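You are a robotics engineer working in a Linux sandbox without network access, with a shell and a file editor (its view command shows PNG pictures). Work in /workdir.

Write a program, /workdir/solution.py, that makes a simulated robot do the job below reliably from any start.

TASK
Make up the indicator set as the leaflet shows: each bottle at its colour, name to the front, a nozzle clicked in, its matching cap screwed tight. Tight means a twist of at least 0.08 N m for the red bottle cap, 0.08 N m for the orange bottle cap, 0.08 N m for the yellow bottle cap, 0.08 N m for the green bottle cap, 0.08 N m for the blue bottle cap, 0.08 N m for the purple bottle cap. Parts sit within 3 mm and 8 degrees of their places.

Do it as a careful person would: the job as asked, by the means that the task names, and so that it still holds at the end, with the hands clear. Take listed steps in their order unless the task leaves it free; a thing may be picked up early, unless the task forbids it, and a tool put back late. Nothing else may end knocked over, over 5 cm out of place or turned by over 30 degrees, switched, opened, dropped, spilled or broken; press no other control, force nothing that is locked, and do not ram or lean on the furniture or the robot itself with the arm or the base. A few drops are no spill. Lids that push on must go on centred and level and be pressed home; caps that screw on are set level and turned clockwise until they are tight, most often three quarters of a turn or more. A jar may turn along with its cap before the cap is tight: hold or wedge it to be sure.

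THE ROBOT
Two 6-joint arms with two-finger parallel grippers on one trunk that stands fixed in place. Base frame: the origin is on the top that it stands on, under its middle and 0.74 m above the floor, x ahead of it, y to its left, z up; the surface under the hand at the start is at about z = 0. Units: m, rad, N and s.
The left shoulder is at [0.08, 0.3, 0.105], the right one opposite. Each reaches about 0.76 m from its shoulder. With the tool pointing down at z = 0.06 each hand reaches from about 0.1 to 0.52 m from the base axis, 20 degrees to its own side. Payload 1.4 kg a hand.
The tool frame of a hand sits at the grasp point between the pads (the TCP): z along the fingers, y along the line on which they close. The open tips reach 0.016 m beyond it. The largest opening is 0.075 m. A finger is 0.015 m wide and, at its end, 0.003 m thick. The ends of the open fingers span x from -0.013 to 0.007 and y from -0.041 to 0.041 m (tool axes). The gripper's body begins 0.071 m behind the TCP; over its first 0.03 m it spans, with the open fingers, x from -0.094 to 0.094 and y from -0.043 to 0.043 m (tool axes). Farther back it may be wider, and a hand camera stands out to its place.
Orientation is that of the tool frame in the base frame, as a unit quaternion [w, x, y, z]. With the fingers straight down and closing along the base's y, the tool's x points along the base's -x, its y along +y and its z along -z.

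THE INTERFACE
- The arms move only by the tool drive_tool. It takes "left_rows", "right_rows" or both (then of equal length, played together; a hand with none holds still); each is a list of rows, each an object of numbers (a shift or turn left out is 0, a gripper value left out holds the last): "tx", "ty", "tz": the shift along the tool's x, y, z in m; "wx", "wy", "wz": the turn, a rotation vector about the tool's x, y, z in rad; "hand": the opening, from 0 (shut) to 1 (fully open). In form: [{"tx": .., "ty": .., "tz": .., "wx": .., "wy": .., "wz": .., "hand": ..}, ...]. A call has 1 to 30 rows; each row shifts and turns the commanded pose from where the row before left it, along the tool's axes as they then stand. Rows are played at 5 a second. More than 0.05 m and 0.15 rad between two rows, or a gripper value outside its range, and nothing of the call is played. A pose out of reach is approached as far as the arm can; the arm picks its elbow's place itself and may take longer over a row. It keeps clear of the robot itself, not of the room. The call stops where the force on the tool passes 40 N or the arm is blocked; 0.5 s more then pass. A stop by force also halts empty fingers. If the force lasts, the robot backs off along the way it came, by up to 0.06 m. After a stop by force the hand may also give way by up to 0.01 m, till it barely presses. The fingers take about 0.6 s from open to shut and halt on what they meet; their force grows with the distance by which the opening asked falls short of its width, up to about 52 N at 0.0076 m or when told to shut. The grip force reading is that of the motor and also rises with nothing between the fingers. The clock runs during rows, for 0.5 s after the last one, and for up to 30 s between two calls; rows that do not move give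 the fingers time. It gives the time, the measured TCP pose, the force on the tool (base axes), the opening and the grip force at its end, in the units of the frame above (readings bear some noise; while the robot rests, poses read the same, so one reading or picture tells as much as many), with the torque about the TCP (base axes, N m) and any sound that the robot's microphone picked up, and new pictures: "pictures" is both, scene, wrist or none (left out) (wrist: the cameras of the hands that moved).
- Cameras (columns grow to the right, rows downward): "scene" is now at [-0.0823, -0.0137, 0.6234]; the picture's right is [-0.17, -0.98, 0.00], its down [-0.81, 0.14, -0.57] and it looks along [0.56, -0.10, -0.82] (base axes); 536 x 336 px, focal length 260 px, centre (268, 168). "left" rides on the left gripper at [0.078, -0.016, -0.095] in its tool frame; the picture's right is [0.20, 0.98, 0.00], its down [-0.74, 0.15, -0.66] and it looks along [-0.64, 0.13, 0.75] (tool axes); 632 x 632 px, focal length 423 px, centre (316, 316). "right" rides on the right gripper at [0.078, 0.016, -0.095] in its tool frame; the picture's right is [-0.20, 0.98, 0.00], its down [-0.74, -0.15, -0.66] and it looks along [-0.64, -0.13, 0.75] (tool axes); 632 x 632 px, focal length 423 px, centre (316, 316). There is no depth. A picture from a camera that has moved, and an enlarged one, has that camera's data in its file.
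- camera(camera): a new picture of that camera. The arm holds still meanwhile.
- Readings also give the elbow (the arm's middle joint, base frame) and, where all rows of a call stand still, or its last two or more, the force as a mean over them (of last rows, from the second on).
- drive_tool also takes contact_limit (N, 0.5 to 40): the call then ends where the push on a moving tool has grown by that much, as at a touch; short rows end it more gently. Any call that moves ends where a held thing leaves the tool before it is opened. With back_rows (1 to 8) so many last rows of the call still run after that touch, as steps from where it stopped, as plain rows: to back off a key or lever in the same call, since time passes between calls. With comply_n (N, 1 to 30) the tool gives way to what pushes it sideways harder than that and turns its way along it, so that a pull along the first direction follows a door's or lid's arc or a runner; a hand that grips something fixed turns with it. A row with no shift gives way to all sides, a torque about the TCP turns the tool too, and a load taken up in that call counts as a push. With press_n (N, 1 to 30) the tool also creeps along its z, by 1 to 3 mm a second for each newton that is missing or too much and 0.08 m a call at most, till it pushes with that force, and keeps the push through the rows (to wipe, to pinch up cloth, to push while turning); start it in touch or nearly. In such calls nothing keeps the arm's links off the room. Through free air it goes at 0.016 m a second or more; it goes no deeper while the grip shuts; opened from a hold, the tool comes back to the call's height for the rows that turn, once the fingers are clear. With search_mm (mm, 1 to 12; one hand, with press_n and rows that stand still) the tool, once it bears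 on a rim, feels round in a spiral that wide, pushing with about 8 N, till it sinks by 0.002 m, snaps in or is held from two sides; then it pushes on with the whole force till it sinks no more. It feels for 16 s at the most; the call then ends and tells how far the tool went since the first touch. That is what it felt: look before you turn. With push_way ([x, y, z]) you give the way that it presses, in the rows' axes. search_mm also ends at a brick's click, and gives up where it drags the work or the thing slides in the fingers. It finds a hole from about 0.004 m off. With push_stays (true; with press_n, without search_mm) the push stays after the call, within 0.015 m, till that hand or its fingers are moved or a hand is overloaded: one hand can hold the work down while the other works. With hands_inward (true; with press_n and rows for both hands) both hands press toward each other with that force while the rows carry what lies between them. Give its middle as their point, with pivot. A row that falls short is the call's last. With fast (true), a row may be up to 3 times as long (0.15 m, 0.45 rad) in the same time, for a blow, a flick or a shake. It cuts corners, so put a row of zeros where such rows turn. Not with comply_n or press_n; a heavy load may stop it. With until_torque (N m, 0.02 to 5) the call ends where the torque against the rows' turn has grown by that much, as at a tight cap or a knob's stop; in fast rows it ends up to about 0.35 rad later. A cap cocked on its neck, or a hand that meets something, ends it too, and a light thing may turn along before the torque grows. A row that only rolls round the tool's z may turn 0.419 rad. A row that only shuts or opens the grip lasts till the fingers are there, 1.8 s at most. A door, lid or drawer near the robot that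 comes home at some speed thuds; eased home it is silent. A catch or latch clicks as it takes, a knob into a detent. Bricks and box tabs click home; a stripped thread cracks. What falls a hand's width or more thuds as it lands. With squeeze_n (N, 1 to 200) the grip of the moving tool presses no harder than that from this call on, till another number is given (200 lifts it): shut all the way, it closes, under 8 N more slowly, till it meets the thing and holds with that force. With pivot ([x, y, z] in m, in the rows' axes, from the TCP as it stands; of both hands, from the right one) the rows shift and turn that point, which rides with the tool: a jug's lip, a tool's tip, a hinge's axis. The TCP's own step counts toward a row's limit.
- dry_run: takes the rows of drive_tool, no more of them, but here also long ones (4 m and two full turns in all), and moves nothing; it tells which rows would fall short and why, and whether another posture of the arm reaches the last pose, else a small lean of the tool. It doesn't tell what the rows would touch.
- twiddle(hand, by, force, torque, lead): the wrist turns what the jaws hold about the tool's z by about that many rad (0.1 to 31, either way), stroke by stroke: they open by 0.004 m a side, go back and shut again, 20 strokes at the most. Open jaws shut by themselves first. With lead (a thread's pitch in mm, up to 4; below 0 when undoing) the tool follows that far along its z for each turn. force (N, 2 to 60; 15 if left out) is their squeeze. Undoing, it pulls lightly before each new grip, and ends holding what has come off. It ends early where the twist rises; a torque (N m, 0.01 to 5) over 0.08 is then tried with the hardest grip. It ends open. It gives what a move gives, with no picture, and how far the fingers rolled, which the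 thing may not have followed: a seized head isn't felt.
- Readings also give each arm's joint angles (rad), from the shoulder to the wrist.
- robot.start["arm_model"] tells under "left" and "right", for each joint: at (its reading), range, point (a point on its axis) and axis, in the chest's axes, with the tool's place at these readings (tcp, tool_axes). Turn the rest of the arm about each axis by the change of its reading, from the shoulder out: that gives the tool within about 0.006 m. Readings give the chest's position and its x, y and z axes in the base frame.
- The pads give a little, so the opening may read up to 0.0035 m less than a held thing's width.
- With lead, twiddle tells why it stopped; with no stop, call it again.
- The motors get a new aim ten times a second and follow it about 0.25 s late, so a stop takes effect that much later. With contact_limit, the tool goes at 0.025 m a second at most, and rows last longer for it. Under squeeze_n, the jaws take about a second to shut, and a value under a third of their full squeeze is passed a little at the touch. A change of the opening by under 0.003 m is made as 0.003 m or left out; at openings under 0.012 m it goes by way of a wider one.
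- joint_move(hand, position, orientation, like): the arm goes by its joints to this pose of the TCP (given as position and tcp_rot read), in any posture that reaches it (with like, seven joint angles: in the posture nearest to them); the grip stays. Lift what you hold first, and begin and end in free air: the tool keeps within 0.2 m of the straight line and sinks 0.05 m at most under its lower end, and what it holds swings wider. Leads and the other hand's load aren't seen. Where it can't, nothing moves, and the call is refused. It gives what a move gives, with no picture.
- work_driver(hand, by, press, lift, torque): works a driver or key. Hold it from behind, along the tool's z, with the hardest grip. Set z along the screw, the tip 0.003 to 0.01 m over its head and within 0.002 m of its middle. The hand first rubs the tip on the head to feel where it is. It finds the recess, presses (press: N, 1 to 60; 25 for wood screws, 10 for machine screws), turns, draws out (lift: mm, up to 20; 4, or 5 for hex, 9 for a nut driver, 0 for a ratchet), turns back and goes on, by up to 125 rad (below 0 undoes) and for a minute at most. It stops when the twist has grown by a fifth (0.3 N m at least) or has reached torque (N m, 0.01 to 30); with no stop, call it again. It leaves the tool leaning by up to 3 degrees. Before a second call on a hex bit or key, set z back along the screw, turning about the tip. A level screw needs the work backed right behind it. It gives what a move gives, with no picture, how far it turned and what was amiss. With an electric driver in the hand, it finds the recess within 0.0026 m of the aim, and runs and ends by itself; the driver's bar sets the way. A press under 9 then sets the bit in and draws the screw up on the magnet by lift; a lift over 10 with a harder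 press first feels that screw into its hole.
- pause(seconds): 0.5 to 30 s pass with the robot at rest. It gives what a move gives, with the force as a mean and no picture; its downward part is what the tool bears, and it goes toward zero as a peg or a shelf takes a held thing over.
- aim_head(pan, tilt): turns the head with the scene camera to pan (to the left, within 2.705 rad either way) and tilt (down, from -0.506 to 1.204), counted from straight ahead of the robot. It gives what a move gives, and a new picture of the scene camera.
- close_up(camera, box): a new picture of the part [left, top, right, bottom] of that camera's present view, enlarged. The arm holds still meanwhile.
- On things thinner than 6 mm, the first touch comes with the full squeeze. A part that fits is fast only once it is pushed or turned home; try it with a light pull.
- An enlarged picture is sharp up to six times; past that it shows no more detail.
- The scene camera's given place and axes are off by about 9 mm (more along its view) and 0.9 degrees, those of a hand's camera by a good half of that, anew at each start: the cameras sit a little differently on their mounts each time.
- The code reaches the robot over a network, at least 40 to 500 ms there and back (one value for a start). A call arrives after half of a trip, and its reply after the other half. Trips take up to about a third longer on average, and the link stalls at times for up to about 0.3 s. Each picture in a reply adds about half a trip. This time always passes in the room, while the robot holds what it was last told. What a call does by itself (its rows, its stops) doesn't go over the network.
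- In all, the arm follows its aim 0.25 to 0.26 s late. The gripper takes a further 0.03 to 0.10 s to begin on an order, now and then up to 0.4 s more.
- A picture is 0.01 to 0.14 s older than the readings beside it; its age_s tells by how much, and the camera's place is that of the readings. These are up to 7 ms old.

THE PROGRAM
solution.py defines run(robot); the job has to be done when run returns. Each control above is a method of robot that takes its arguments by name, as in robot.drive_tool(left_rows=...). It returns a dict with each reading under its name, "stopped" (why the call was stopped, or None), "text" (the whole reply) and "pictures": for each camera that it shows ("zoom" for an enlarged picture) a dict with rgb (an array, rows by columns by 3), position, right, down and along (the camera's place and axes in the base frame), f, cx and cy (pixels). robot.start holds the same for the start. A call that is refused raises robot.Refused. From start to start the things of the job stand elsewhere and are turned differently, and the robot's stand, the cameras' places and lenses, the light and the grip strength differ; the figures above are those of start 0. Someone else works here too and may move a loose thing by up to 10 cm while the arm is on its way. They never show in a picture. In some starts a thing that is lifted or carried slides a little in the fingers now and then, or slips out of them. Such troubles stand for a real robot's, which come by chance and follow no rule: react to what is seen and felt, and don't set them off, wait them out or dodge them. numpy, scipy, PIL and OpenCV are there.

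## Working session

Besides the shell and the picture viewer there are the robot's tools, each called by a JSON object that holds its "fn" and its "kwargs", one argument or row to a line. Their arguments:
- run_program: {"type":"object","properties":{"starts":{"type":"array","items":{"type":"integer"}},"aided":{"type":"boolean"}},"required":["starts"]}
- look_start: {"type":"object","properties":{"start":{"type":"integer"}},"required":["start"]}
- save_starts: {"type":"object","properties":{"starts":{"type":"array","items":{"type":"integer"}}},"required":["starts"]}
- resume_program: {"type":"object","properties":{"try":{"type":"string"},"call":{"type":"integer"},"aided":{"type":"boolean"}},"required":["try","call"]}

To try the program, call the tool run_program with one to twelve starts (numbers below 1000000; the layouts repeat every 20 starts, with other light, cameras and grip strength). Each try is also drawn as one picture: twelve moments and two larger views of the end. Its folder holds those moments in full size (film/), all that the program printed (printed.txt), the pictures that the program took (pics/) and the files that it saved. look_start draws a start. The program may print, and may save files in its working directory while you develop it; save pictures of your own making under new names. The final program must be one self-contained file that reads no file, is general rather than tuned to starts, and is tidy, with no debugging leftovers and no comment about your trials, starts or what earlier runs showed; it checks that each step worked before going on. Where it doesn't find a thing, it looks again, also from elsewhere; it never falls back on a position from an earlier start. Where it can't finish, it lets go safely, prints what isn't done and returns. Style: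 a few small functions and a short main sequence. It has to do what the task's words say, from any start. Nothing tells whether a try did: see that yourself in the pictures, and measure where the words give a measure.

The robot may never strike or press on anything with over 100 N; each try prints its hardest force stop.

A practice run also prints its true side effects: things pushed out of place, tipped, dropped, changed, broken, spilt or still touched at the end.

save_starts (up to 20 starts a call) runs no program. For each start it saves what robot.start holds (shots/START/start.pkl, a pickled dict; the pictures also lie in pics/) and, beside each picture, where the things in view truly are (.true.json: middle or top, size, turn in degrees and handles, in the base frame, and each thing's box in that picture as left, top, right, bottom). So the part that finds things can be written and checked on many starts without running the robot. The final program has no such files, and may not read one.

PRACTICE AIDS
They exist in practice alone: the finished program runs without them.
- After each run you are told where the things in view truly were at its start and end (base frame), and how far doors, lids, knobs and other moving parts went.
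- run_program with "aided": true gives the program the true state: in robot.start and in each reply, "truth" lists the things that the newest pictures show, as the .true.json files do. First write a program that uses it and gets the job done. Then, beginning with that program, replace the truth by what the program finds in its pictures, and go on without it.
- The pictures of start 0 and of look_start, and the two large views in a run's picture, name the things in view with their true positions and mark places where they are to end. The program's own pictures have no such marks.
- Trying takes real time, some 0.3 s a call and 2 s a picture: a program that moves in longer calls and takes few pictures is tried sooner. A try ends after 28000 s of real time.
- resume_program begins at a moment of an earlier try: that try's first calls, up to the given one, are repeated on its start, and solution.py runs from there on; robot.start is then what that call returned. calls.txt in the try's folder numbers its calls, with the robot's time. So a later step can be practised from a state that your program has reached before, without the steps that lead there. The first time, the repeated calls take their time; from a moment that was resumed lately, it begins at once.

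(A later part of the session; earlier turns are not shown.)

```bash
cd /workdir && cat src/d_room.py src/e_arm.py src/f_bench.py
```

```text
# ---------------------------------------------------------------- the room that things and arms take

# Upright prisms as x range, y range, z range and corner radius in mm. The tops that the fingers work on
# lie a little low. The rack is screwed to the middle of its bench, so it also carries the bench's bounds.
PRISMS = {"bottle": [(-16, 16, -16, 16, 0, 58, 5), (-9, 9, -9, 9, 0, 70, 9)],
          "nozzle": [(-8, 8, -8, 8, 0, 16, 8), (-4, 4, -4, 4, 0, 31, 4)],
          "cap": [(-13, 13, -13, 13, 0, 27, 13), (-11, 11, -11, 11, 0, 40, 11)],
          "block": [(-20, 20, -135, 135, 0, 11, 0)],
          "leaflet": [(-12, 150, -220, 220, -100, 305, 0)],
          "rack": [(-48, 26, -190, 190, 0, 21, 0), (-999, 999, 575, 999, 0, 999, 0),
                   (-999, 999, -999, -640, 0, 999, 0), (450, 999, -999, 999, 0, 999, 0)],
          "pole": [(-55, 55, -55, 55, 0, 700, 55)],
          "arm foot": [(-45, 45, -45, 45, 0, 140, 45), (-48, 48, -112, 112, 0, 38, 0)],
          "parked arm": [(-60, 340, -80, 80, 125, 500, 50)]}
PART_BALLS = {"bottle": [(0, 0, 17, 19), (0, 0, 42, 20), (0, 0, 67, 11)],
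              "nozzle": [(0, 0, 5, 5), (0, 0, 12, 8), (0, 0, 26, 4)],
              "cap": [(0, 0, 12, 13), (0, 0, 30, 10)]}
FINGER_BALLS = np.array([(x, r, z, r) for z, r, low, n in [(14.7, 1.3, -5, 2), (5, 2, -13, 3), (-6, 3, -20, 3),
                                                           (-18, 4.5, -27, 4), (-32, 7.5, -34, 4), (-52, 12, -43, 3)]
                         for x in np.linspace(low, 6 - z / 20 - r, n)]) * MM
BODY_BALLS = np.array([(x, y, -86, 19) for x in (-80, -50, -20, 5) for y in (-33, 0, 33)]
                      + [(-86, y, -62, 13) for y in (-32, -11, 11, 32)] + [(-62, y, -60, 13) for y in (-32, 32)]
                      + [(40, 0, -118, 25), (-44, 0, -130, 42), (-44, 0, -170, 42)]) * MM


def balls_at(T, balls):
    """Balls (n, 4) as centre and radius, moved to the poses T."""
    centres = apply(T, balls[:, :3])
    return np.concatenate([centres, np.broadcast_to(balls[:, 3:], centres.shape[:-1] + (1,))], -1)


def hand_balls(side, opening):
    fingers = FINGER_BALLS + [0, opening / 2, 0, 0]
    camera = [0.08, -0.016 * SIDE[side], -0.1, 0.028]
    return np.vstack([fingers, fingers * [1, -1, 1, 1], BODY_BALLS, camera])


def link_balls(shoulder, elbow, wrist):
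    upper = [(0, 0, 0.185, 0.045), (0, 0, UPPER_ARM, 0.06)]
    fore = [(0, 0, z, 0.042) for z in (0.08, 0.14, 0.2)]
    joints = [(0, 0, 0, 0.045), (-0.057, 0, 0.078, 0.046), (0.01, 0, 0.065, 0.045)]
    return np.concatenate([balls_at(frame, np.array(balls))
                           for frame, balls in ((shoulder, upper), (elbow, fore), (wrist, joints))], -2)


def clearance(balls, obstacles, enough=0.05, table=True):
    """The least gap between each set of balls (..., n, 4) and the obstacles, given as kind and pose."""
    flat = balls.reshape(-1, 4)
    gaps = np.minimum(flat[:, 2] - flat[:, 3] + (3 * MM if table else enough), enough)
    low, high = (np.ascontiguousarray((flat[:, :3] + s * (flat[:, 3:] + enough)).T) for s in (-1, 1))
    for kind, pose in obstacles:
        for prism in PRISMS[kind]:
            ends = apply(pose, box(prism[0:2], prism[2:4], prism[4:6]))
            near = np.flatnonzero(((low < ends.max(0)[:, None]) & (high > ends.min(0)[:, None])).all(0))
            bounds, corner = np.reshape(prism[:6], (3, 2)) * MM, prism[6] * MM
            out = abs(apply(inv(pose), flat[near, :3]) - bounds.mean(1)) - np.ptp(bounds, axis=1) / 2
            aside = np.linalg.norm(np.maximum(out[:, :2] + corner, 0), axis=1) - corner
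            gap = np.hypot(np.maximum(aside, 0), np.maximum(out[:, 2], 0)) - flat[near, 3]
            gaps[near] = np.minimum(gaps[near], gap)
    return gaps.reshape(balls.shape[:-1]).min(-1)


# ---------------------------------------------------------------- the arms

class Failure(Exception):
    """A step has not worked out."""


class NoWay(Failure):
    """A move is not possible; nothing has moved."""


RANDOM = np.random.default_rng(0)
OPEN = 0.075
PARKED = np.array([0, -0.1, 1.6, 1.45, 0, 0])
CRUISE = BOTTLE_TOP + 0.012
YAW_PLAY = 0.14 * DEG
# What the readings miss: each joint's zero, the foot's pose, the joints' give per m of lever, the wrist's play.
USUAL_ERRORS = np.r_[np.zeros(10), -0.5 * DEG, 0, [0.028] * 4, [0.15 * DEG] * 2]
ERROR_SPREAD = np.r_[[2.5 * DEG] * 6, 0.015, 0.015, 0.006, [0.4 * DEG] * 3, [0.005] * 4, [0.1 * DEG] * 2]


def sag(side, q, errors):
    """How far the arm's weight turns each joint beyond its reading."""
    *links, hand, _ = arm_frames(side, q)
    middle = at(hand @ shift(0.001, 0, 0.06))
    axes = [F[..., :3, 1] for F in links] + [(hand @ turn(2, -q[..., 5]))[..., :3, 0]]
    levers = np.stack([(np.cross(Z, middle - at(F)) * a).sum(-1) for F, a in zip(links + [hand], axes)], -1)
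    angles = np.zeros(q.shape)
    angles[..., 1:5] = errors[12:16] * levers
    angles[..., 3:5] += errors[16:] * np.tanh(levers[..., 2:] / 0.003)
    return angles


def true_frames(side, q, errors):
    q = q + errors[:6]
    return [twist(errors[6:12]) @ F for F in arm_frames(side, q + sag(side, q, errors))]


def grown(balls):
    """The corners of cubes round the balls (n, 4)."""
    return balls[:, None, :3] + balls[:, None, 3:] * box([-1, 1], [-1, 1], [-1, 1]) / MM


class Arm:
    """One arm: where its tool truly is, what it holds, and its moves."""

    def __init__(self, bench, side):
        self.bench, self.side = bench, side
        self.errors, self.sightings, self.correction = USUAL_ERRORS, [], np.eye(4)
        self.mount = nominal_mount(side)
        self.q, self.play = np.zeros(6), 0.0
        self.load, self.hold = None, None  # the part in the fingers, and its pose in the tool frame
        self.shut = False
        self.shunned = []  # postures in which a step has failed

    def take_readings(self, reply):
        self.reading = shift(*reply[self.side + "_position"])
        self.reading[:3, :3] = Rotation.from_quat(np.roll(reply[self.side + "_tcp_rot"], -1)).as_matrix()
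        before, self.q = self.q, inverse(self.side, self.reading)
        self.play = np.clip(self.play + self.q[0] - before[0], -YAW_PLAY, YAW_PLAY)
        self.opening = reply[self.side + "_gripper_width"]
        if self.load:
            self.load.pose = self.tool @ self.hold

    @property
    def joints(self):
        return self.q - self.play * np.eye(6)[0]

    @property
    def tool(self):
        return self.correction @ true_frames(self.side, self.joints, self.errors)[-1]

    @property
    def doubt(self):
        """How far the tool may be from where it is taken to be."""
        return max(0.045 * 0.6 ** len(self.sightings), 0.003)

    def joints_for(self, T):
        q = inverse(self.side, inv(twist(self.errors[6:12])) @ T)
        return q - self.errors[:6] - sag(self.side, q, self.errors)

    def calibrate(self, tool, covariance):
        """Refit the arm's errors, now that the tool is seen to be at this pose."""
        noise = covariance + spread(0.4, 0.2) ** 2
        self.sightings.append((self.joints, tool, np.linalg.cholesky(inv(noise)).T))
        qs, tools, weights = map(np.array, zip(*self.sightings))

        def misses(x):
            model = true_frames(self.side, qs, USUAL_ERRORS + ERROR_SPREAD * x)[-1]
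            return np.r_[(weights @ untwist(inv(tools) @ model)[..., None]).ravel(), x]

        x = least_squares(misses, (self.errors - USUAL_ERRORS) / ERROR_SPREAD, loss="soft_l1", f_scale=2).x
        self.errors, self.correction = USUAL_ERRORS + ERROR_SPREAD * x, np.eye(4)
        self.correction = tool @ inv(self.tool)
        if self.load:
            self.load.pose = tool @ self.hold

    def balls(self, q, opening, laden=False):
        *links, _, tool = true_frames(self.side, q, self.errors)
        balls = [balls_at(tool, hand_balls(self.side, opening)), link_balls(*links)]
        if laden and self.load:
            balls.append(balls_at(tool @ self.hold, np.array(PART_BALLS[self.load.kind]) * MM))
        return np.concatenate(balls, -2)

    def bodies(self):
        """What this arm hides from the other cameras."""
        hand = box([-98, 105], [-55, 55], [-150, -60]), box([-60, 12], [-55, 55], [-60, 18])
        links = grown(link_balls(*true_frames(self.side, self.q, self.errors)[:3]))
        foot = apply(arm_base(self.side), box([-50, 50], [-50, 50], [0, 140]))
        return [apply(self.tool, part) for part in hand] + [np.vstack([foot, links[0]]), *links]

    def drive(self, poses, opening=None, **options):
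        """Play the rows that take the tool, as it is read, through the poses."""
        poses = np.concatenate([[self.reading], poses])
        steps = untwist(inv(poses[:-1]) @ poses[1:]).round(6).tolist()
        rows = [dict(zip(("tx", "ty", "tz", "wx", "wy", "wz"), step)) for step in steps]
        if opening is not None and not self.load:
            rows[0]["hand"], self.shut = min(opening / OPEN, 1), opening == 0
        reply = self.bench.call("drive_tool", **{self.side + "_rows": rows}, **options)
        if self.load and self.opening < 2 * MM:
            part, self.load = self.load, None
            part.lose()
            raise Failure(f"the {part} has slipped out of the fingers")
        if "robot's body" in reply["text"] and "until_torque" not in options:
            raise Failure(f"the {self.side} arm has come too near to the robot's body")
        return reply

    def rest(self, rows=1, **options):
        return self.drive([self.reading] * rows, **options)

    def swing(self, goal, opening=None):
        """Move the joints evenly to the goal."""
        rows = np.inf
        while rows > 30:
            path = forward(self.side, np.linspace(self.q, goal, 21))
            steps = np.linalg.norm(untwist(inv(path[:-1]) @ path[1:]).reshape(-1, 2, 3), axis=2)
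            rows = int(20 * (steps / [0.04, 0.14]).max()) + 1
            reply = self.drive(forward(self.side, np.linspace(self.q, goal, rows + 1)[1:31]), opening)
            if reply["stopped"]:
                raise Failure(f"the {self.side} arm was stopped on its way: {reply['stopped']}")

    def reading_for(self, T):
        q = self.q + self.joints_for(T) - self.joints_for(self.tool)
        if joint_room(q) < -0.02:
            raise NoWay(f"the {self.side} arm cannot reach that far")
        return forward(self.side, q)

    def slide(self, T, speed=0.1, **options):
        """Move the tool straight to the true pose T."""
        d = untwist(inv(self.reading) @ self.reading_for(T))
        rows = min(int(max(np.linalg.norm(d[:3]) / (0.2 * speed), np.linalg.norm(d[3:]) / 0.1)) + 1, 30)
        return self.drive([self.reading @ twist(d * (k + 1) / rows) for k in range(rows)], **options)

    def settle(self, T, tolerance):
        """Bring the tool to T against the joints' friction."""
        for _ in range(6):
            miss = untwist(inv(self.tool) @ T)
            off = (at(T) - at(self.tool)) * [1, 1, 0.6]
            if np.linalg.norm(off) < tolerance and np.linalg.norm(miss[3:]) < 1.2 * DEG:
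                return
            self.slide(self.tool @ twist(0.85 * miss))

    def pressing(self, force):
        """The options of a call that pushes straight down with this force."""
        way = unit(at(inv(self.reading) @ self.reading_for(shift(z=-0.005) @ self.tool)))
        return dict(press_n=force, push_way=way.round(4).tolist())

    def gaps(self, q, opening, obstacles, enough=0.05, laden=False):
        """For each posture, the least gap to the obstacles, and between the hand and its own upper arm."""
        shoulder, *_, tool = arm_frames(self.side, q)
        hand = balls_at(inv(shoulder) @ tool, hand_balls(self.side, opening + 0.024))
        own = np.minimum(np.linalg.norm(np.minimum(hand[..., :3], [1, 1, 0]), axis=-1) - 0.02,
                         np.linalg.norm(hand[..., :3], axis=-1) - 0.034) - hand[..., 3]
        return np.minimum(clearance(self.balls(q, opening, laden), obstacles, enough), own.min(-1))

    def is_clear(self, route, opening, obstacles, margin):
        """Whether a route of postures keeps its distance, and stays above bottle height away from its ends."""
        path = np.vstack([np.linspace(a, b, int(abs(b - a).max() / 0.04) + 2) for a, b in zip(route, route[1:])])
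        balls = self.balls(path, opening, laden=True)
        lowest, place = (balls[..., 2] - balls[..., 3]).min(1), balls[:, 0, :2]
        floor = np.min([lowest[i] - 0.008 + 0.7 * np.linalg.norm(place - place[i], axis=1) for i in (0, -1)], 0)
        if (lowest < np.minimum(floor, CRUISE)).any():
            return False
        gaps = self.gaps(path, opening, obstacles, laden=True)
        return gaps.min() > min(margin, gaps[0] - MM, gaps[-1] - MM)

    def routes(self, goal, count=500):
        """Routes to the goal by way of higher postures, the shortest first."""
        ends = np.array([self.q, goal])
        high = np.where([1, 0, 0, 0, 0, 1], ends, PARKED + [0, 0, -0.25, 0, 0, 0])
        high = high + (high[::-1] - high) * RANDOM.uniform(0, 1, (count, 2, 6)) ** 3
        vias = ends + (high - ends) * RANDOM.uniform(0, 1, (count, 2, 1)) ** 1.5
        vias = np.clip(vias + RANDOM.normal(0, 0.05, vias.shape), JOINT_LOW + 0.05, JOINT_HIGH - 0.05)
        routes = [ends] + [np.insert(ends, 1, via if k % 3 == 2 else via[k % 3], 0) for k, via in enumerate(vias)]
        return sorted(routes, key=lambda r: np.linalg.norm(np.diff(r, axis=0), axis=1).sum() + 0.3 * len(r))

    def travel(self, goal, opening=None):
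        """Go to the posture goal through free air, once the other arm is parked."""
        for other in self.bench.arms:
            if other is not self and goal is not PARKED:
                other.park()
        obstacles, width = self.bench.obstacles(self), max(self.opening, opening or 0)
        for route in self.routes(goal):
            if self.is_clear(route, width, obstacles, 0.01 + self.doubt):
                self.correction = np.eye(4)
                for posture in route[1:]:
                    self.swing(posture, opening)
                return
        raise NoWay(f"there is no clear way for the {self.side} arm")

    def park(self):
        if abs(self.q - PARKED).max() > 0.1:
            self.travel(PARKED)

    def effort(self, tools, opening, obstacles, margin):
        """How awkward each of the tool poses is; infinite out of reach or within the margin of anything."""
        cost = np.full(tools.shape[:-2], np.inf)
        slant = np.pi - lean(tools)
        possible = (slant < 63 * DEG) & (abs(tools[..., 2, 1]) < 0.12)
        q = self.joints_for(tools[possible])
        room, gaps = joint_room(q), np.zeros(len(q))
        reserve = min(margin, 0.008)
        reached = (room > 0.02 + 6 * reserve) & (q[:, 2] > JOINT_LOW[2] + 35 * reserve)
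        gaps[reached] = self.gaps(q[reached], opening, obstacles, margin + 0.012)
        terms = slant[possible] * (0.7 + slant[possible]) + 3 * np.maximum(0.2 - room, 0) + 0.1 * abs(q[:, 5]) \
            + 0.4 * q[:, 1] + 3 * np.maximum(0.9 - q[:, 2], 0) + 60 * (margin + 0.012 - gaps) \
            + sum(ramp(-np.linalg.norm(q - posture, axis=1), -0.6, -0.3) for posture in self.shunned)
        cost[possible] = np.where(gaps > margin, terms, np.inf)
        return cost

    def look(self):
        """A view from this hand's camera; where it shows the rack, the arm is calibrated on it."""
        picture = self.rest(pictures="wrist")["pictures"][self.side]
        hidden = [apply(self.tool, piece.corners) for piece in finger_pieces(self.opening)]
        hidden.append(apply(self.tool, box([-100, 16], [-55, 55], [-100, -63])))
        hidden += [body for arm in self.bench.arms if arm is not self for body in arm.bodies()]
        view = View(picture, self.tool @ self.mount).without(hidden, 4)
        self.bench.sight_rack(self, view)
        view.pose = self.tool @ self.mount
        return view

    def viewpoints(self, point, distances=(0.22, 0.26, 0.3)):
        """Tool poses from which the camera sees the point past the fingers, with their costs."""
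        bearing, slant, distance = np.reshape(np.meshgrid(np.arange(24) * 15 * DEG, np.arange(-1, 4) * 10 * DEG,
                                                          distances), (3, -1))
        aimed = at(self.mount) + distance[:, None] * [-np.sin(28 * DEG), 0, np.cos(28 * DEG)]
        tools = shift(*point) @ turn(2, bearing) @ turn(1, -slant) @ DOWN @ shift(*-aimed.T)
        cost = self.effort(tools, OPEN, self.bench.obstacles(self), 0.012 + self.doubt)
        return tools, np.where(at(tools)[:, 2] > CRUISE + 0.025 + self.doubt, cost, np.inf)


# ---------------------------------------------------------------- the bench and the things on it

@dataclass(eq=False)
class Thing:
    kind: str
    colour: str = None
    pose: np.ndarray = None  # None while its place is not known
    last_seen: np.ndarray = None
    sharpness: float = 0.0  # pixels per m in the picture that gave the pose
    placed: bool = False  # at its place in the set
    done: bool = False  # and there for good: clicked in or screwed tight
    tries: int = 0
    searched: bool = False  # looked for everywhere in vain
    faces: np.ndarray = field(default_factory=lambda: np.zeros(4))  # the evidence for a bottle's name on each

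    def __str__(self):
        return " ".join(filter(None, (self.colour, self.kind)))

    def lose(self):
        if self.pose is not None:
            self.last_seen, self.pose = at(self.pose) * [1, 1, 0], None
        self.placed = self.done = False

    def pieces(self, sunk=False):
        return shape(self.kind, self.colour)[sunk and self.kind in ("bottle", "nozzle"):]

    def bodies(self):
        if self.kind == "rack":
            return [apply(self.pose, box([-50, 28], [-198, 198], [0, 22]))]
        return [apply(self.pose, piece.corners) for piece in self.pieces()]

    def middle(self, pose=None):
        return at((self.pose if pose is None else pose) @ shift(z=HEIGHT.get(self.kind, 0) / 2))


def standing(T):
    return lean(T) < 45 * DEG


def is_sunk(T):
    """Whether a part at T stands in a hole."""
    return bool(standing(T) and T[2, 3] > 2 * MM)


def lying(kind, x, y, bearing):
    """The pose of a part on its side, with its middle over (x, y)."""
    return shift(x, y, WIDTH[kind] / 2) @ turn(2, bearing) @ turn(1, np.pi / 2) @ shift(z=-HEIGHT[kind] / 2)


def attitudes(kind, x, y):
    """The poses in which a thing may rest round a point of the table."""
    bearings = np.arange(0, 360, {"block": 4, "bottle": 15}.get(kind, 20)) * DEG
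    upright = shift(x, y) @ turn(2, bearings[:{"block": 45, "bottle": 6}.get(kind, 1)])
    return list(upright) + (list(lying(kind, x, y, bearings)) if kind in WIDTH else [])


def blobs(view, thing):
    """The points of the table over which the view shows a patch of the thing's colour."""
    if thing.kind == "nozzle":
        size = int(0.03 * view.f / view.pose[2, 3]) | 1
        mask = cv2.morphologyEx(view.feature("light"), cv2.MORPH_TOPHAT, np.ones((size, size))) > 1
    else:
        mask = view.feature(max(thing.pieces(), key=lambda piece: piece.weight).feature) > 0.5
    mask = cv2.morphologyEx((mask * view.open).astype(np.uint8), cv2.MORPH_OPEN, np.ones((3, 3)))
    _, _, stats, centres = cv2.connectedComponentsWithStats(mask)
    points = view.on_level(centres[1:], min(HEIGHT.get(thing.kind, 0.03) / 2, 0.035))
    areas = stats[1:, 4] * (np.linalg.norm(points - at(view.pose), axis=1) / view.f) ** 2
    least = {"block": 2000, "nozzle": 60}.get(thing.kind, 150) * MM ** 2
    return [points[i] for i in np.argsort(-areas) if areas[i] > least]


def on_faces(view, T, heights):
    """For each face of a bottle at T, the pixels at these heights (mm) that the view shows well."""
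    for F in T @ turn(2, np.arange(4) * np.pi / 2):
        points = apply(F, box([-16], np.linspace(-9, 9, 7), heights))
        facing = unit(at(view.pose) - points.mean(0)) @ -F[:3, 0]
        uv = view.project(points)
        yield uv[(sample(view.open, uv) > 0.99) & (facing > max(0.2, 300 / view.pixels_per_m(F)))]


def read_faces(view, T):
    """For each face of a bottle at T: above 0 where the view shows the name on it, below where it shows none."""
    pale = [sample(view.feature("hsv"), uv)[:, 1] < 0.33 for uv in on_faces(view, T, np.linspace(28, 43, 6))]
    return np.array([np.clip((p.mean() - 0.35) / 0.3, -1, 1) * len(p) / 42 if len(p) > 20 else 0 for p in pale])


def wears(view, T, colour):
    """Whether a bottle at T shows a sleeve of this colour."""
    uv = np.vstack(list(on_faces(view, T, [21, 23, 30, 36, 42, 48])))
    vivid = sample(view.feature("hsv"), uv)[:, 1] > 0.33
    return vivid.sum() > 4 and sample(view.feature(colour), uv[vivid]).mean() > 0.5


class Bench:
    """The robot, and what is known of the things before it."""

    def __init__(self, robot):
        self.robot = robot
        self.arms = [Arm(self, side) for side in SIDE]
        for arm in self.arms:
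            arm.take_readings(robot.start)
        self.rack, self.leaflet, self.block = Thing("rack", done=True), Thing("leaflet"), Thing("block")
        self.bottles = [Thing("bottle", colour) for colour in COLOURS]
        self.caps = [Thing("cap", colour) for colour in COLOURS]
        self.nozzles = [Thing("nozzle") for _ in COLOURS]
        self.parts = self.bottles + self.caps + self.nozzles
        self.things = [self.rack, self.leaflet, self.block] + self.parts
        self.overview, self.head_correction = robot.start["pictures"]["scene"], np.eye(4)
        self.clicks = 0

    def call(self, control, **arguments):
        try:
            reply = getattr(self.robot, control)(**arguments)
        except self.robot.Refused as refusal:
            raise Failure(f"the robot refused a call: {refusal}") from refusal
        if "left_position" in reply:
            for arm in self.arms:
                arm.take_readings(reply)
        self.clicks += any(sound in str(reply.get("heard")) for sound in ("snap", "click"))
        return reply

    def loose(self):
        held = [arm.load for arm in self.arms]
        return [thing for thing in [self.block] + self.parts if not thing.placed and thing not in held]

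    def obstacles(self, arm, besides=None):
        held = [other.load for other in self.arms]
        return [(t.kind, t.pose) for t in self.things if t.pose is not None and t is not besides and t not in held] \
            + [("pole", np.eye(4))] + [("arm foot", arm_base(side)) for side in SIDE] \
            + [("parked arm", arm_base(other.side)) for other in self.arms if arm not in (other, None)]

    def place(self, kind, i):
        """Where a part is to end, at the rack's i-th colour."""
        return self.rack.pose @ shift(0, (2.5 - i) * SOCKET_PITCH, SOCKET_FLOOR + SEAT[kind])

    def holes(self):
        if self.block.pose is None:
            return []
        return list(self.block.pose @ shift(0, (2.5 - np.arange(6)) * HOLE_PITCH, BLOCK_TOP - STEM))

    def on_bench(self, point):
        x, y, _ = at(inv(self.rack.pose) @ shift(*point))
        return point[0] > 0.03 and x < 0.45 and abs(y) < 0.6

    def head_view(self, picture):
        view = View(picture, picture_pose(picture) @ self.head_correction)
        return view.without([body for arm in self.arms for body in arm.bodies()])

    def view_of(self, thing, T, view):
        """The view without what stands before this thing at T."""
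        eye, middle = at(view.pose), thing.middle(T)
        far = np.linalg.norm(middle - eye) - 0.006 if thing.kind in WIDTH else np.inf
        before = [part for part in self.parts if part.pose is not None and np.linalg.norm(part.middle() - eye) < far]
        ahead = np.array([[[*middle[:2], 0, 0]], [[*(middle + 5 * MM * unit(eye - middle))[:2], 0, 0]]])
        for slab in (self.rack, self.block):
            if slab.pose is not None and T[2, 3] < 0.02:
                gaps = clearance(ahead, [(slab.kind, slab.pose)], 0.1, table=False)
                before += [slab] * int(0 < gaps[1] < gaps[0])
        return view.without([body for other in before if other is not thing for body in other.bodies()])

    def sight_rack(self, arm, view):
        """Calibrate an arm on the rack, if its camera's view shows enough of it."""
        pieces, T, doubt, tool = self.rack.pieces(), self.rack.pose, arm.doubt, arm.tool
        view = self.view_of(self.rack, T, view)
        tags = view.project(apply(T, np.array([piece.corners.mean(0) for piece in pieces[:6]])))
        if sample(view.open, tags).sum() < 1.5 or view.pixels_per_m(T) < 900:
            return
        shifts, turns = doubt / MM / 2, doubt / MM / 8
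        if doubt > 0.004:
            poses = [T @ turn(2, a * turns * DEG) @ shift(z=z * doubt) for a in np.linspace(-1.5, 1.5, 7)
                     for z in (-0.4, 0, 0.4)]
            T, _ = search(pieces[:6], poses, view, doubt * 1.3, 0.004)
            T = fit(pieces[:6], T, [view], spread_in(tool, T, 8, 4), 8 * MM).pose
            shifts, turns = 8, 4
        found = fit(pieces, T, [view], spread_in(tool, T, shifts, turns), 3 * MM)
        if found.score > 0.55 and found.shown > 0.12:
            S = spread(shifts, turns)
            arm.calibrate(self.rack.pose @ inv(found.pose) @ tool, S @ inv(found.information + np.eye(6)) @ S)

    def trace(self, thing, view, poses, radius):
        """Fit a thing that rests in one of the poses, within the radius."""
        view, pieces = self.view_of(thing, poses[0], view), thing.pieces(is_sunk(poses[0]))
        step = np.clip(radius / 5, 1.5 * MM, 3 * MM if thing.kind == "nozzle" else 5 * MM)
        fits = []
        for group in ([T for T in poses if standing(T)], [T for T in poses if not standing(T)]):
            if group:
                T, _ = search(pieces, group, view, radius, step)
                freedom = spread_in(shift(*thing.middle(T)), T, [5, 5, 0], [0, 0, 12])
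                fits.append(fit(pieces, T, [view], freedom, 1.5 * step))
        return max(fits, key=lambda found: found.score)

    def note(self, thing, view, found):
        """Take over a fitted pose, unless a much sharper picture has given nearly the same."""
        sharpness = view.pixels_per_m(found.pose) * found.shown
        moved = np.inf if thing.pose is None else apart(thing.pose, found.pose)
        if moved > 0.02:
            thing.faces = np.zeros(4)
        if moved > 0.008 or sharpness > 0.7 * thing.sharpness:
            thing.pose, thing.sharpness = found.pose, sharpness
        if thing.kind == "bottle":
            faces = 0.7 * thing.faces + read_faces(self.view_of(thing, found.pose, view), found.pose)
            k = faces.argmax()
            thing.pose, thing.faces = thing.pose @ turn(2, k * np.pi / 2), np.roll(faces, -k)
        for other in self.loose():
            if other.pose is not None and other is not thing and self.block not in (thing, other) \
                    and np.linalg.norm((other.middle() - thing.middle())[:2]) < WIDTH[thing.kind] * 0.75:
                other.lose()

    def confirm(self, thing, view):
        """Whether the view shows the thing at its place. One that plainly is not there is lost."""
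        if thing.pose is None or view.pixels_per_m(thing.pose) < 800 \
                or not sample(view.open, view.project(np.vstack(thing.bodies() + [thing.middle()]))).any():
            return False
        found = self.trace(thing, view, [thing.pose], 0.012)
        if found.score > 0.6 and found.shown > 0.4:
            self.note(thing, view, found)
            return True
        if found.score < 0.35 and found.shown > 0.8 and view.pixels_per_m(thing.pose) > 0.6 * thing.sharpness:
            thing.lose()
        return False

    def detect(self, thing, view):
        """Look for a thing wherever the view shows nothing known that is as large as it."""
        known = [t for t in self.things if t is not thing and t.pose is not None
                 and (t.placed or WIDTH.get(t.kind, 1) >= WIDTH.get(thing.kind, 1))]
        spots = blobs(view.without([body for t in known for body in t.bodies()], 5), thing)
        radius = {"block": 0.05, "bottle": 0.024}.get(thing.kind, 0.012)
        places = [(attitudes(thing.kind, *spot[:2]), radius) for spot in spots if self.on_bench(spot)
                  and (thing.pose is None or np.linalg.norm(spot - thing.middle()) < 0.15)][:4]
        holes = {"nozzle": self.holes(), "bottle": [self.place("bottle", i) for i in range(6)]}.get(thing.kind, [])
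        places[:0] = [([T], 0.004) for T in holes if all(apart(T, t.pose) > 0.012 for t in known)]
        for poses, radius in places:
            if view.pixels_per_m(poses[0]) > 800:
                found = self.trace(thing, view, poses, radius)
                if thing is self.block:  # its long edges leave it free to slide
                    found = self.trace(thing, view, found.pose @ shift(y=np.arange(-0.12, 0.121, 0.008)), 0.005)
                if found.score > (0.8 if thing.kind == "cap" else 0.68) and found.shown > 0.45 \
                        and found.score * found.shown > 0.42 \
                        and (thing.kind != "bottle" or wears(view, found.pose, thing.colour)):
                    thing.lose()
                    self.note(thing, view, found)
                    return True
        return False

    def observe(self, view):
        """Bring the loose things' places up to date. Gives those that the view shows."""
        seen = [thing for thing in self.loose() if self.confirm(thing, view)]
        for thing in self.loose():
            if thing not in seen and (thing.pose is None or thing.kind != "nozzle"):
                if self.detect(thing, view):
                    seen.append(thing)
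                elif thing.kind == "nozzle":
                    break
        return [thing for thing in seen if thing.pose is not None]
```

```bash
cd /workdir && cat src/g_look.py src/h_carry.py
```

```text
# ---------------------------------------------------------------- looking round

def look_from(arm, tools, costs):
    """Look from the cheapest of the tool poses that the arm can get to."""
    for i in np.argsort(costs)[:4]:
        if np.isfinite(costs[i]):
            with suppress(NoWay):
                arm.travel(arm.joints_for(tools[i]), OPEN)
                return arm.look()
    raise NoWay(f"the {arm.side} arm finds no place to look from")


def look_at(bench, point, liking=lambda eyes: RANDOM.uniform(0, 0.6, len(eyes))):
    """Look at a point with the better placed hand; liking rates the ways from the point to the camera."""
    offers = []
    for arm in bench.arms:
        tools, costs = arm.viewpoints(point)
        eyes = at(tools @ arm.mount) - point
        way = np.linalg.norm(arm.joints_for(tools) - arm.q, axis=1)
        costs = costs + 3 * np.linalg.norm(eyes, axis=1) + 0.2 * np.nan_to_num(way) - liking(unit(eyes))
        offers.append((arm, tools, costs + RANDOM.uniform(0, 0.1, len(costs))))
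    return look_from(*min(offers, key=lambda offer: offer[2].min()))


def zoom_on(bench, corners):
    """An enlarged view of the scene camera that takes in the corners; None if they are out of its picture."""
    for arm in bench.arms:
        arm.park()
    size = np.array(bench.overview["rgb"].shape[1::-1])
    uv = View(bench.overview, picture_pose(bench.overview) @ bench.head_correction).project(corners)
    low, high = np.clip(uv.min(0), 0, size).astype(int), np.clip(uv.max(0), 0, size).astype(int)
    if (high - low).min() > 20:
        reply = bench.call("close_up", camera="scene", box=[*low.tolist(), *high.tolist()])
        return bench.head_view(reply["pictures"]["zoom"])


def views_of_bench(bench, likely_place):
    """Views over the whole bench, nearest to the likely place first: from the head, then twice from the hands."""
    def nearest_first(xs, ys):
        spots = [at(bench.rack.pose @ shift(x, y)) for x in xs for y in ys]
        while spots:
            yield spots.pop(np.argmin([np.linalg.norm(spot - likely_place()) for spot in spots]))

    for spot in nearest_first((-0.08, 0.13), (-0.3, 0, 0.3)):
        view = zoom_on(bench, spot + box([-130, 130], [-175, 175], [0, 60]))
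        if view:
            yield view
    for _ in range(2):
        for spot in nearest_first((-0.1, 0.04, 0.18), np.arange(-0.45, 0.46, 0.15)):
            with suppress(NoWay):
                yield look_at(bench, spot)


def survey(bench, kinds):
    """Look round until the places of the loose things of these kinds are known, or there is nowhere left to look."""
    def missing():
        return [thing for thing in bench.loose() if thing.kind in kinds and thing.pose is None and not thing.searched]

    def likely_place():
        thing = missing()[0]
        side = {"bottle": 0.35, "cap": -0.4}.get(thing.kind, 0)
        return at(bench.rack.pose @ shift(0.05, side)) if thing.last_seen is None else thing.last_seen

    for _ in range(2):
        if missing() and missing()[0].last_seen is not None:
            with suppress(NoWay):
                bench.observe(look_at(bench, likely_place()))
    views = views_of_bench(bench, likely_place)
    while missing() and (view := next(views, None)):
        bench.observe(view)
    for thing in missing():
        thing.searched = True


def find_rack(bench):
    """Find the rack with the scene camera, turning the head if need be, and correct that camera's pose on it."""
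    pieces = bench.rack.pieces()
    for pan in (0, 0.35, -0.35, None):
        view = View(bench.overview, picture_pose(bench.overview))
        T, _ = search(pieces[:6], [shift(0.25, -0.05) @ turn(2, a * DEG) for a in range(-8, 9, 4)], view, 0.22, 0.007)
        T = fit(pieces[:6], T, [view], spread([10, 10, 0], [0, 0, 3]), 10 * MM).pose
        found = fit(pieces, T, [view], spread_in(view.pose, T, 6, 0.6), 4 * MM)
        if found.score > 0.6:
            bench.rack.pose, bench.head_correction = T, inv(view.pose) @ T @ inv(found.pose) @ view.pose
            return
        if pan is not None:
            bench.overview = bench.call("aim_head", pan=pan, tilt=0.95)["pictures"]["scene"]
    raise Failure("the rack is not to be seen")


def find_leaflet(bench):
    view, pieces = bench.head_view(bench.overview), bench.leaflet.pieces()
    poses = [bench.rack.pose @ shift(0.2, y) @ turn(2, a * DEG) @ LEAFLET_LEAN
             for a in range(-20, 21, 4) for y in (-0.1, 0.1)]
    T, _ = search(pieces, poses, view, 0.13, 0.008)
    bench.leaflet.pose = fit(pieces, T, [view], spread_in(shift(*at(T)), T, [10, 10, 2], [0, 0.3, 3]), 10 * MM).pose


def find_mount(arm):
    """Raise an arm to its parked posture, and learn where its camera sits from the fingers in its pictures."""
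    pictures = [arm.bench.robot.start["pictures"][arm.side]]
    arm.swing(np.minimum(arm.q + [0, -0.1, 0, 0.1, 0, 0], JOINT_HIGH - 0.05))
    for roll in (0, 0.8, -0.8):
        arm.swing(PARKED + [0, 0, 0, 0, 0, roll], OPEN)
        pictures.append(arm.rest(pictures="wrist")["pictures"][arm.side])
        found = fit_mount(arm.side, pictures[-2:], arm.opening)
        if found.score > 0.6:
            arm.mount = found.pose
            return
    raise Failure(f"the {arm.side} hand's camera does not see its fingers")


def calibrate(bench, arm):
    """Learn what an arm's readings miss, from views of the rack."""
    near = min((at(bench.place("bottle", i)) for i in range(1, 5)), key=lambda p: abs(p[1] - 0.08 * SIDE[arm.side]))
    for roll, slant, along in [(0, 10, 0), (50, 0, 0), (95, 15, 0), (10, 30, 0.1), (-50, 0, 0), (-95, 15, 0.03),
                               (-20, 0, 0.05), (30, 20, 0), (0, 0, 0), (-40, 20, 0), (70, 10, 0.05)]:
        tools, costs = arm.viewpoints(near - [0.02, along * SIDE[arm.side], -0.02])
        off = abs(arm.joints_for(tools)[:, 5] - roll * DEG) + abs(np.pi - lean(tools) - slant * DEG)
        with suppress(NoWay):
            look_from(arm, tools, 0.3 * costs + np.nan_to_num(off))
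        if len(arm.sightings) >= 7:
            break
    if len(arm.sightings) < 4:
        raise Failure(f"the {arm.side} hand's camera does not see the rack well enough")


def get_ready(bench):
    find_rack(bench)
    find_leaflet(bench)
    for arm in bench.arms:
        find_mount(arm)
    for view in itertools.islice(views_of_bench(bench, lambda: at(bench.rack.pose)), 6):
        bench.observe(view)
    for arm in bench.arms[::-1]:
        calibrate(bench, arm)


# ---------------------------------------------------------------- picking and carrying

# The point of the pads (tool frame) that meets a part, and the part's height there.
PAD = {"bottle": (-0.004, 0, 0.006), "nozzle": (0, 0, 0.013), "cap": (0, 0, 0.009)}
GRIP_HEIGHT = {"bottle": 0.043, "nozzle": 0.0128, "cap": 0.013}
SQUEEZE = {"bottle": 25, "nozzle": 35, "cap": 30}
SPARE = 0.016  # how much wider than a part the fingers open
UP = shift(z=0.06)
SLANTS = np.unique(np.outer([-1, 1], [0, 10, 20, 30, 40, 50, 55, 60, 75, 90, 110])) * DEG


def grips(kind, slants=SLANTS):
    """Tool poses in a part's frame, slanted about the line on which the fingers close."""
    slanted = shift(z=GRIP_HEIGHT[kind]) @ turn(1, slants) @ DOWN @ shift(*-np.array(PAD[kind]))
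    return (turn(2, np.arange(4 if kind == "bottle" else 1) * np.pi / 2)[:, None] @ slanted).reshape(-1, 4, 4)


def best_tools(arm, part, poses, choices, margin=0.0025):
    """For each pose of a part and each grip, the least effort and its tool pose; round parts may be spun."""
    spins = turn(2, np.arange(1 if part.kind == "bottle" else 24) * 15 * DEG)
    tools = poses[:, None, None] @ (spins @ choices[:, None])
    opening, obstacles = WIDTH[part.kind] + SPARE, arm.bench.obstacles(arm, part)
    costs = arm.effort(tools, opening, obstacles, margin)
    fine = np.isfinite(costs)
    costs[fine] += 0.5 * arm.effort(UP @ tools[fine], opening, obstacles, 3 * margin)
    if is_sunk(poses[0]):  # a slanted wrist gives way under a push; a camera on the rack's near side sees the most
        slant = np.pi - lean(tools)
        costs += np.where(slant < 33 * DEG, 2 * slant ** 2, np.inf) + 0.2 * tools[..., :3, 0] @ arm.bench.rack.pose[:3, 0]
    best = costs.argmin(-1)[..., None]
    return np.take_along_axis(costs, best, -1)[..., 0], np.take_along_axis(tools, best[..., None, None], 2)[:, :, 0]


def free_spots(bench, part, goal, laid, count=16):
    """Poses on clear stretches of the table, on a part's way to its goal, in which it can be stood or laid."""
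    points = np.array([(x, y, 0.01, MM) for x in np.arange(0.1, 0.47, 0.03) for y in np.arange(-0.45, 0.46, 0.03)])
    gaps = clearance(points[:, None], bench.obstacles(None, part), 0.09, table=False)
    detour = sum(np.linalg.norm(points[:, :2] - at(T)[:2], axis=1) for T in (part.pose, goal))
    cost, poses = np.where(gaps > 0.045, detour - 3 * gaps, np.inf), []
    turns = turn(2, np.arange(0, 360, 30) * DEG)
    attitudes = list(turns if part.kind == "bottle" else turns[:1])
    if laid:
        attitudes += list(turns @ lying(part.kind, 0, 0, 0)) + list(shift(z=0.002) @ turns @ turn(1, 15 * DEG))
    for _ in range(count):
        if np.isfinite(cost.min()):
            x, y = points[cost.argmin(), :2]
            cost[np.linalg.norm(points[:, :2] - [x, y], axis=1) < 0.055] = np.inf
            poses += list(shift(x, y) @ attitudes)
    return np.array(poses)


def at_rest(T):
    """How parts that are let go at T come to rest: one with a lean rocks back onto its foot."""
    return np.where(standing(T)[..., None, None], shift(T[..., 0, 3], T[..., 1, 3]) @ turn(2, heading(T[..., 0])), T)


@dataclass
class Plan:
    cost: float
    arm: Arm
    tool: np.ndarray  # where to grip
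    spot: np.ndarray = None  # where to put the part down for another grip, if it cannot go straight to its goal


def plan_carry(bench, part, goal, detours=True):
    """The first leg of the easiest way to get a part to its goal."""
    def offers(poses):
        """Costs and tool poses, by arm, pose and grip."""
        return map(np.array, zip(*(best_tools(arm, part, poses, grips(part.kind)) for arm in bench.arms)))

    (start, tools), (end, _) = offers(part.pose[None]), offers(goal[None])
    onward, spots = end, []
    if detours and (start + end).min() > 3:
        spots = free_spots(bench, part, goal, not standing(part.pose))
        (stops, _), (restarts, _) = offers(spots), offers(at_rest(spots))
        for _ in range(3):
            remaining = (restarts + onward.min(1, keepdims=True)).min((0, 2))
            onward = np.concatenate([end, stops + 1 + remaining[:, None]], 1)
    total = start + onward
    side, spot, grip = np.unravel_index(total.argmin(), total.shape)
    return Plan(total.min(), bench.arms[side], tools[side, 0, grip], spots[spot - 1] if spot else None)


def holds(arm, kind):
    return -0.004 < arm.opening - WIDTH[kind] < 0.003


def aim(bench, arm, part, tool, opening):
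    """Go above a loose part and look at it afresh. Gives the tool pose that grips it as it now lies."""
    grip = inv(part.pose) @ tool
    arm.travel(arm.joints_for(UP @ tool), opening)
    if part not in bench.observe(arm.look()):
        part.lose()
        raise Failure(f"the {part} is not where it was")
    change, tool = untwist(inv(tool) @ part.pose @ grip), part.pose @ grip
    if np.linalg.norm(change[:3]) > 0.015 or np.linalg.norm(change[3:]) > 20 * DEG \
            or np.isinf(arm.effort(tool[None], opening, bench.obstacles(arm, part), 0)[0]):
        raise Failure(f"the {part} lies otherwise than it seemed")
    return tool


def fingertips(arm, tool):
    """The height of the fingers' lowest corner, with the tool at this pose."""
    return apply(tool, np.vstack([piece.corners for piece in finger_pieces(arm.opening)]))[:, 2].min()


def feel_table(arm, part, tool):
    """Touch the table with the fingers open round a part. That tells the hand's true height, and so how far off the
    part was when the camera saw it from above. Gives the tool pose that grips it."""
    sight = part.middle() - at(arm.tool @ arm.mount)
    arm.slide(shift(z=-0.035) @ tool, 0.025, contact_limit=4)
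    error = fingertips(arm, arm.tool)
    if abs(error) > 0.009:
        raise Failure(f"the fingers have met something on their way to the {part}")
    arm.correction = shift(z=-error) @ arm.correction
    change = shift(*(sight[:2] * error / sight[2]))
    part.pose = change @ part.pose
    return change @ tool


def close_in(arm, part, tool):
    """Go down from above until the open fingers are round a part, and shut them. Gives the tool pose aimed at."""
    arm.settle(UP @ tool, 0.003)
    height, obstacles = fingertips(arm, tool), arm.bench.obstacles(arm, part)
    if height < 0.012 and arm.gaps(arm.joints_for(shift(z=-height) @ tool)[None], arm.opening, obstacles)[0] > 0:
        tool = feel_table(arm, part, tool)
    elif arm.slide(tool, 0.025, contact_limit=8)["stopped"] and arm.tool[2, 3] > tool[2, 3] + 0.005:
        raise Failure(f"the fingers have met something on their way to the {part}")
    arm.settle(tool, 0.001)
    arm.rest(opening=0, squeeze_n=SQUEEZE[part.kind])
    return tool


def release(arm):
    """Open the fingers and draw them straight up."""
    arm.load = None
    arm.rest(opening=arm.opening + SPARE)
    arm.slide(UP @ arm.tool, 0.08)


def pick(bench, arm, part, tool):
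    """Grip a loose part and lift it."""
    tool = close_in(arm, part, aim(bench, arm, part, tool, WIDTH[part.kind] + SPARE))
    if not holds(arm, part.kind):
        part.lose()
        raise Failure(f"the grip on the {part} has missed")
    arm.load, arm.hold = part, shift(*at(inv(tool) @ arm.tool) * -np.array([1, 0, 1])) @ inv(tool) @ part.pose
    arm.slide(UP @ tool, 0.06)


def ways_out(bench, part, count=8):
    """Shifts over the table after which a part is easier to grip, each with its half way, and their costs."""
    bearing, length = np.reshape(np.meshgrid(np.arange(0, 360, 15) * DEG, [0.03, 0.06, 0.09]), (2, -1))
    ways = np.array([shift(k * length * np.cos(bearing), k * length * np.sin(bearing), MM) for k in (0.2, 0.6, 1)])
    balls = balls_at(np.concatenate([np.eye(4)[None], *ways]) @ part.pose, np.array(PART_BALLS[part.kind]) * MM)
    gaps = clearance(balls, bench.obstacles(None, part), 0.06, table=False)
    now, gaps = gaps[0], gaps[1:].reshape(3, -1)
    efforts = [best_tools(arm, part, ways[-1] @ part.pose, grips(part.kind))[0].min(1) for arm in bench.arms]
    costs = np.minimum(np.min(efforts, 0), 5) - 30 * gaps[-1] + 5 * length + 300 * np.maximum(now - gaps, 0).max(0)
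    best = np.argsort(costs)[:count]
    return ways[1:, best], costs[best]


def draw_clear(bench, part):
    """Pinch a part that lies too near to something else, any way round, and draw it into the open."""
    corners, bearings, offers = np.vstack(part.bodies()), np.arange(0, 360, 15) * DEG, []
    ways, worth = ways_out(bench, part)
    heights = np.array([0, max(corners[:, 2].max() - 0.007 - part.middle()[2], 0)])
    for arm, frame in itertools.product(bench.arms, shift(*part.middle()) @ turn(2, bearings)):
        across = apply(inv(frame), corners)[:, 1]
        opening, obstacles = np.ptp(across) + SPARE / 2, bench.obstacles(arm, part)
        pinches = frame @ shift(0, across.min() + np.ptp(across) / 2, heights)
        tools = (pinches[:, None] @ turn(1, SLANTS[7:-7]) @ DOWN @ shift(*-np.array(PAD[part.kind]))).reshape(-1, 4, 4)
        costs = arm.effort(np.array([tools, UP @ tools]), opening, obstacles, MM).sum(0) + 2 * worth[:, None]
        if np.isfinite(costs.min()):
            costs += arm.effort(ways[:, :, None] @ tools, opening, obstacles, MM).mean(0)
        way, tool = np.unravel_index(costs.argmin(), costs.shape)
        offers.append((costs.min() if opening < OPEN else np.inf, arm, tools[tool], opening, ways[-1, way]))
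    cost, arm, tool, opening, way = min(offers, key=lambda offer: offer[0])
    if np.isinf(cost):
        raise NoWay(f"the {part} cannot be gripped where it is")
    close_in(arm, part, aim(bench, arm, part, tool, opening))
    arm.slide(way @ arm.tool, 0.025, contact_limit=8)
    release(arm)
    part.pose = way @ part.pose
    part.lose()


def measure_hold(arm, view):
    """Find how the part sits in the fingers; it may have slid or swung."""
    part, tool = arm.load, arm.tool
    pieces = shape("nozzle", "shaded") if part.kind == "nozzle" else part.pieces()
    pads = tool @ shift(*PAD[part.kind])
    best = Fit(None, -1, 0)
    for slides, swings in [([0], [0]), (np.arange(0, 13, 3), np.arange(-24, 25, 6))]:
        poses = [shift(z=-slide * MM) @ pads @ turn(1, swing * DEG) @ inv(pads) @ part.pose
                 for slide in slides for swing in swings]
        T, _ = search(pieces, poses, view, 0, 0.002)
        found = fit(pieces, T, [view], spread_in(pads, T, [1.5, 0.5, 1.5], [1, 4, 1]), 3 * MM)
        if found.score > best.score + 0.15:
            best = found
        if best.score > 0.75:
            break
    if best.score > 0.6:
        part.pose, arm.hold = best.pose, inv(tool) @ best.pose


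def bring(arm, goal):
    """Carry the part to above its goal. Gives the view from there, and the goal, spun to suit the arm."""
    part = arm.load
    costs, tools = best_tools(arm, part, goal[None], inv(arm.hold)[None], MM)
    if np.isinf(costs[0, 0]):
        raise NoWay(f"the {part} cannot be taken to its place as it is held")
    goal = tools[0, 0] @ arm.hold
    arm.travel(arm.joints_for(UP @ tools[0, 0]))
    view = arm.look()
    measure_hold(arm, view)
    return view, goal


def lower(arm, goal, height, tolerance):
    """Line the held part up this high over its goal, and lower it until it touches."""
    T = goal @ inv(arm.hold)
    arm.settle(shift(z=arm.tool[2, 3] - T[2, 3]) @ T, 0.003)
    if not arm.slide(shift(z=height + MM) @ T, 0.025, contact_limit=5)["stopped"]:
        arm.settle(shift(z=height) @ T, tolerance)
        arm.slide(shift(z=-0.006) @ T, 0.015, contact_limit=5)


def put_down(bench, arm, spot):
    part = arm.load
    view, spot = bring(arm, spot)
    bench.observe(view)
    lower(arm, spot, 0.008, 0.003)
    release(arm)
    part.pose, part.sharpness = at_rest(shift(*(at(part.pose) - at(spot)) * [1, 1, 0]) @ spot), 0


def recover(bench):
    """After a step that has failed: get the hands clear, and put down what they hold."""
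    for arm, attempt in itertools.product(bench.arms, range(4)):
        with suppress(Failure):
            if arm.shut and not arm.load:
                arm.rest(opening=arm.opening + SPARE)
            if arm.tool[2, 3] < CRUISE + 0.04:
                arm.slide(shift(z=CRUISE + 0.05 - arm.tool[2, 3]) @ arm.tool, 0.06)
            if arm.load:
                part, tilt = arm.load, (0, 0, 0.3, -0.3)[attempt]
                spots = shift(z=abs(tilt) * 0.02) @ free_spots(bench, part, part.pose, True, 30) @ turn(1, tilt)
                costs, _ = best_tools(arm, part, spots, inv(arm.hold)[None])
                put_down(bench, arm, spots[(costs[:, 0] + 4 * apart(spots, arm.tool) + 2 * lean(spots)).argmin()])


def read_name(bench, bottle):
    """Look round a bottle until it is known which face bears its name."""
    for _ in range(5):
        if bottle.pose is None or bottle.faces[0] > 0.3 or (bottle.faces[1:] < -0.3).all():
            return
        normals = -(bottle.pose @ turn(2, np.flatnonzero(bottle.faces > -0.3) * np.pi / 2))[:, :3, 0]
        bench.observe(look_at(bench, bottle.middle(), lambda eyes: 3 * ramp(eyes @ normals.T, 0.2, 0.45).sum(1)))


def fetch(bench, part, goal):
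    """Get a part into a hand that can take it to its goal, by way of the table if need be. Gives that arm."""
    for _ in range(7):
        survey(bench, ("block", part.kind))
        if part.kind == "bottle":
            read_name(bench, part)
        if part.pose is None:
            raise Failure(f"the {part} is not to be found")
        plan = plan_carry(bench, part, goal)
        if np.isinf(plan.cost):
            draw_clear(bench, part)
            continue
        pick(bench, plan.arm, part, plan.tool)
        if plan.spot is None:
            return plan.arm
        put_down(bench, plan.arm, plan.spot)
    raise Failure(f"the {part} cannot be got to its place")
```

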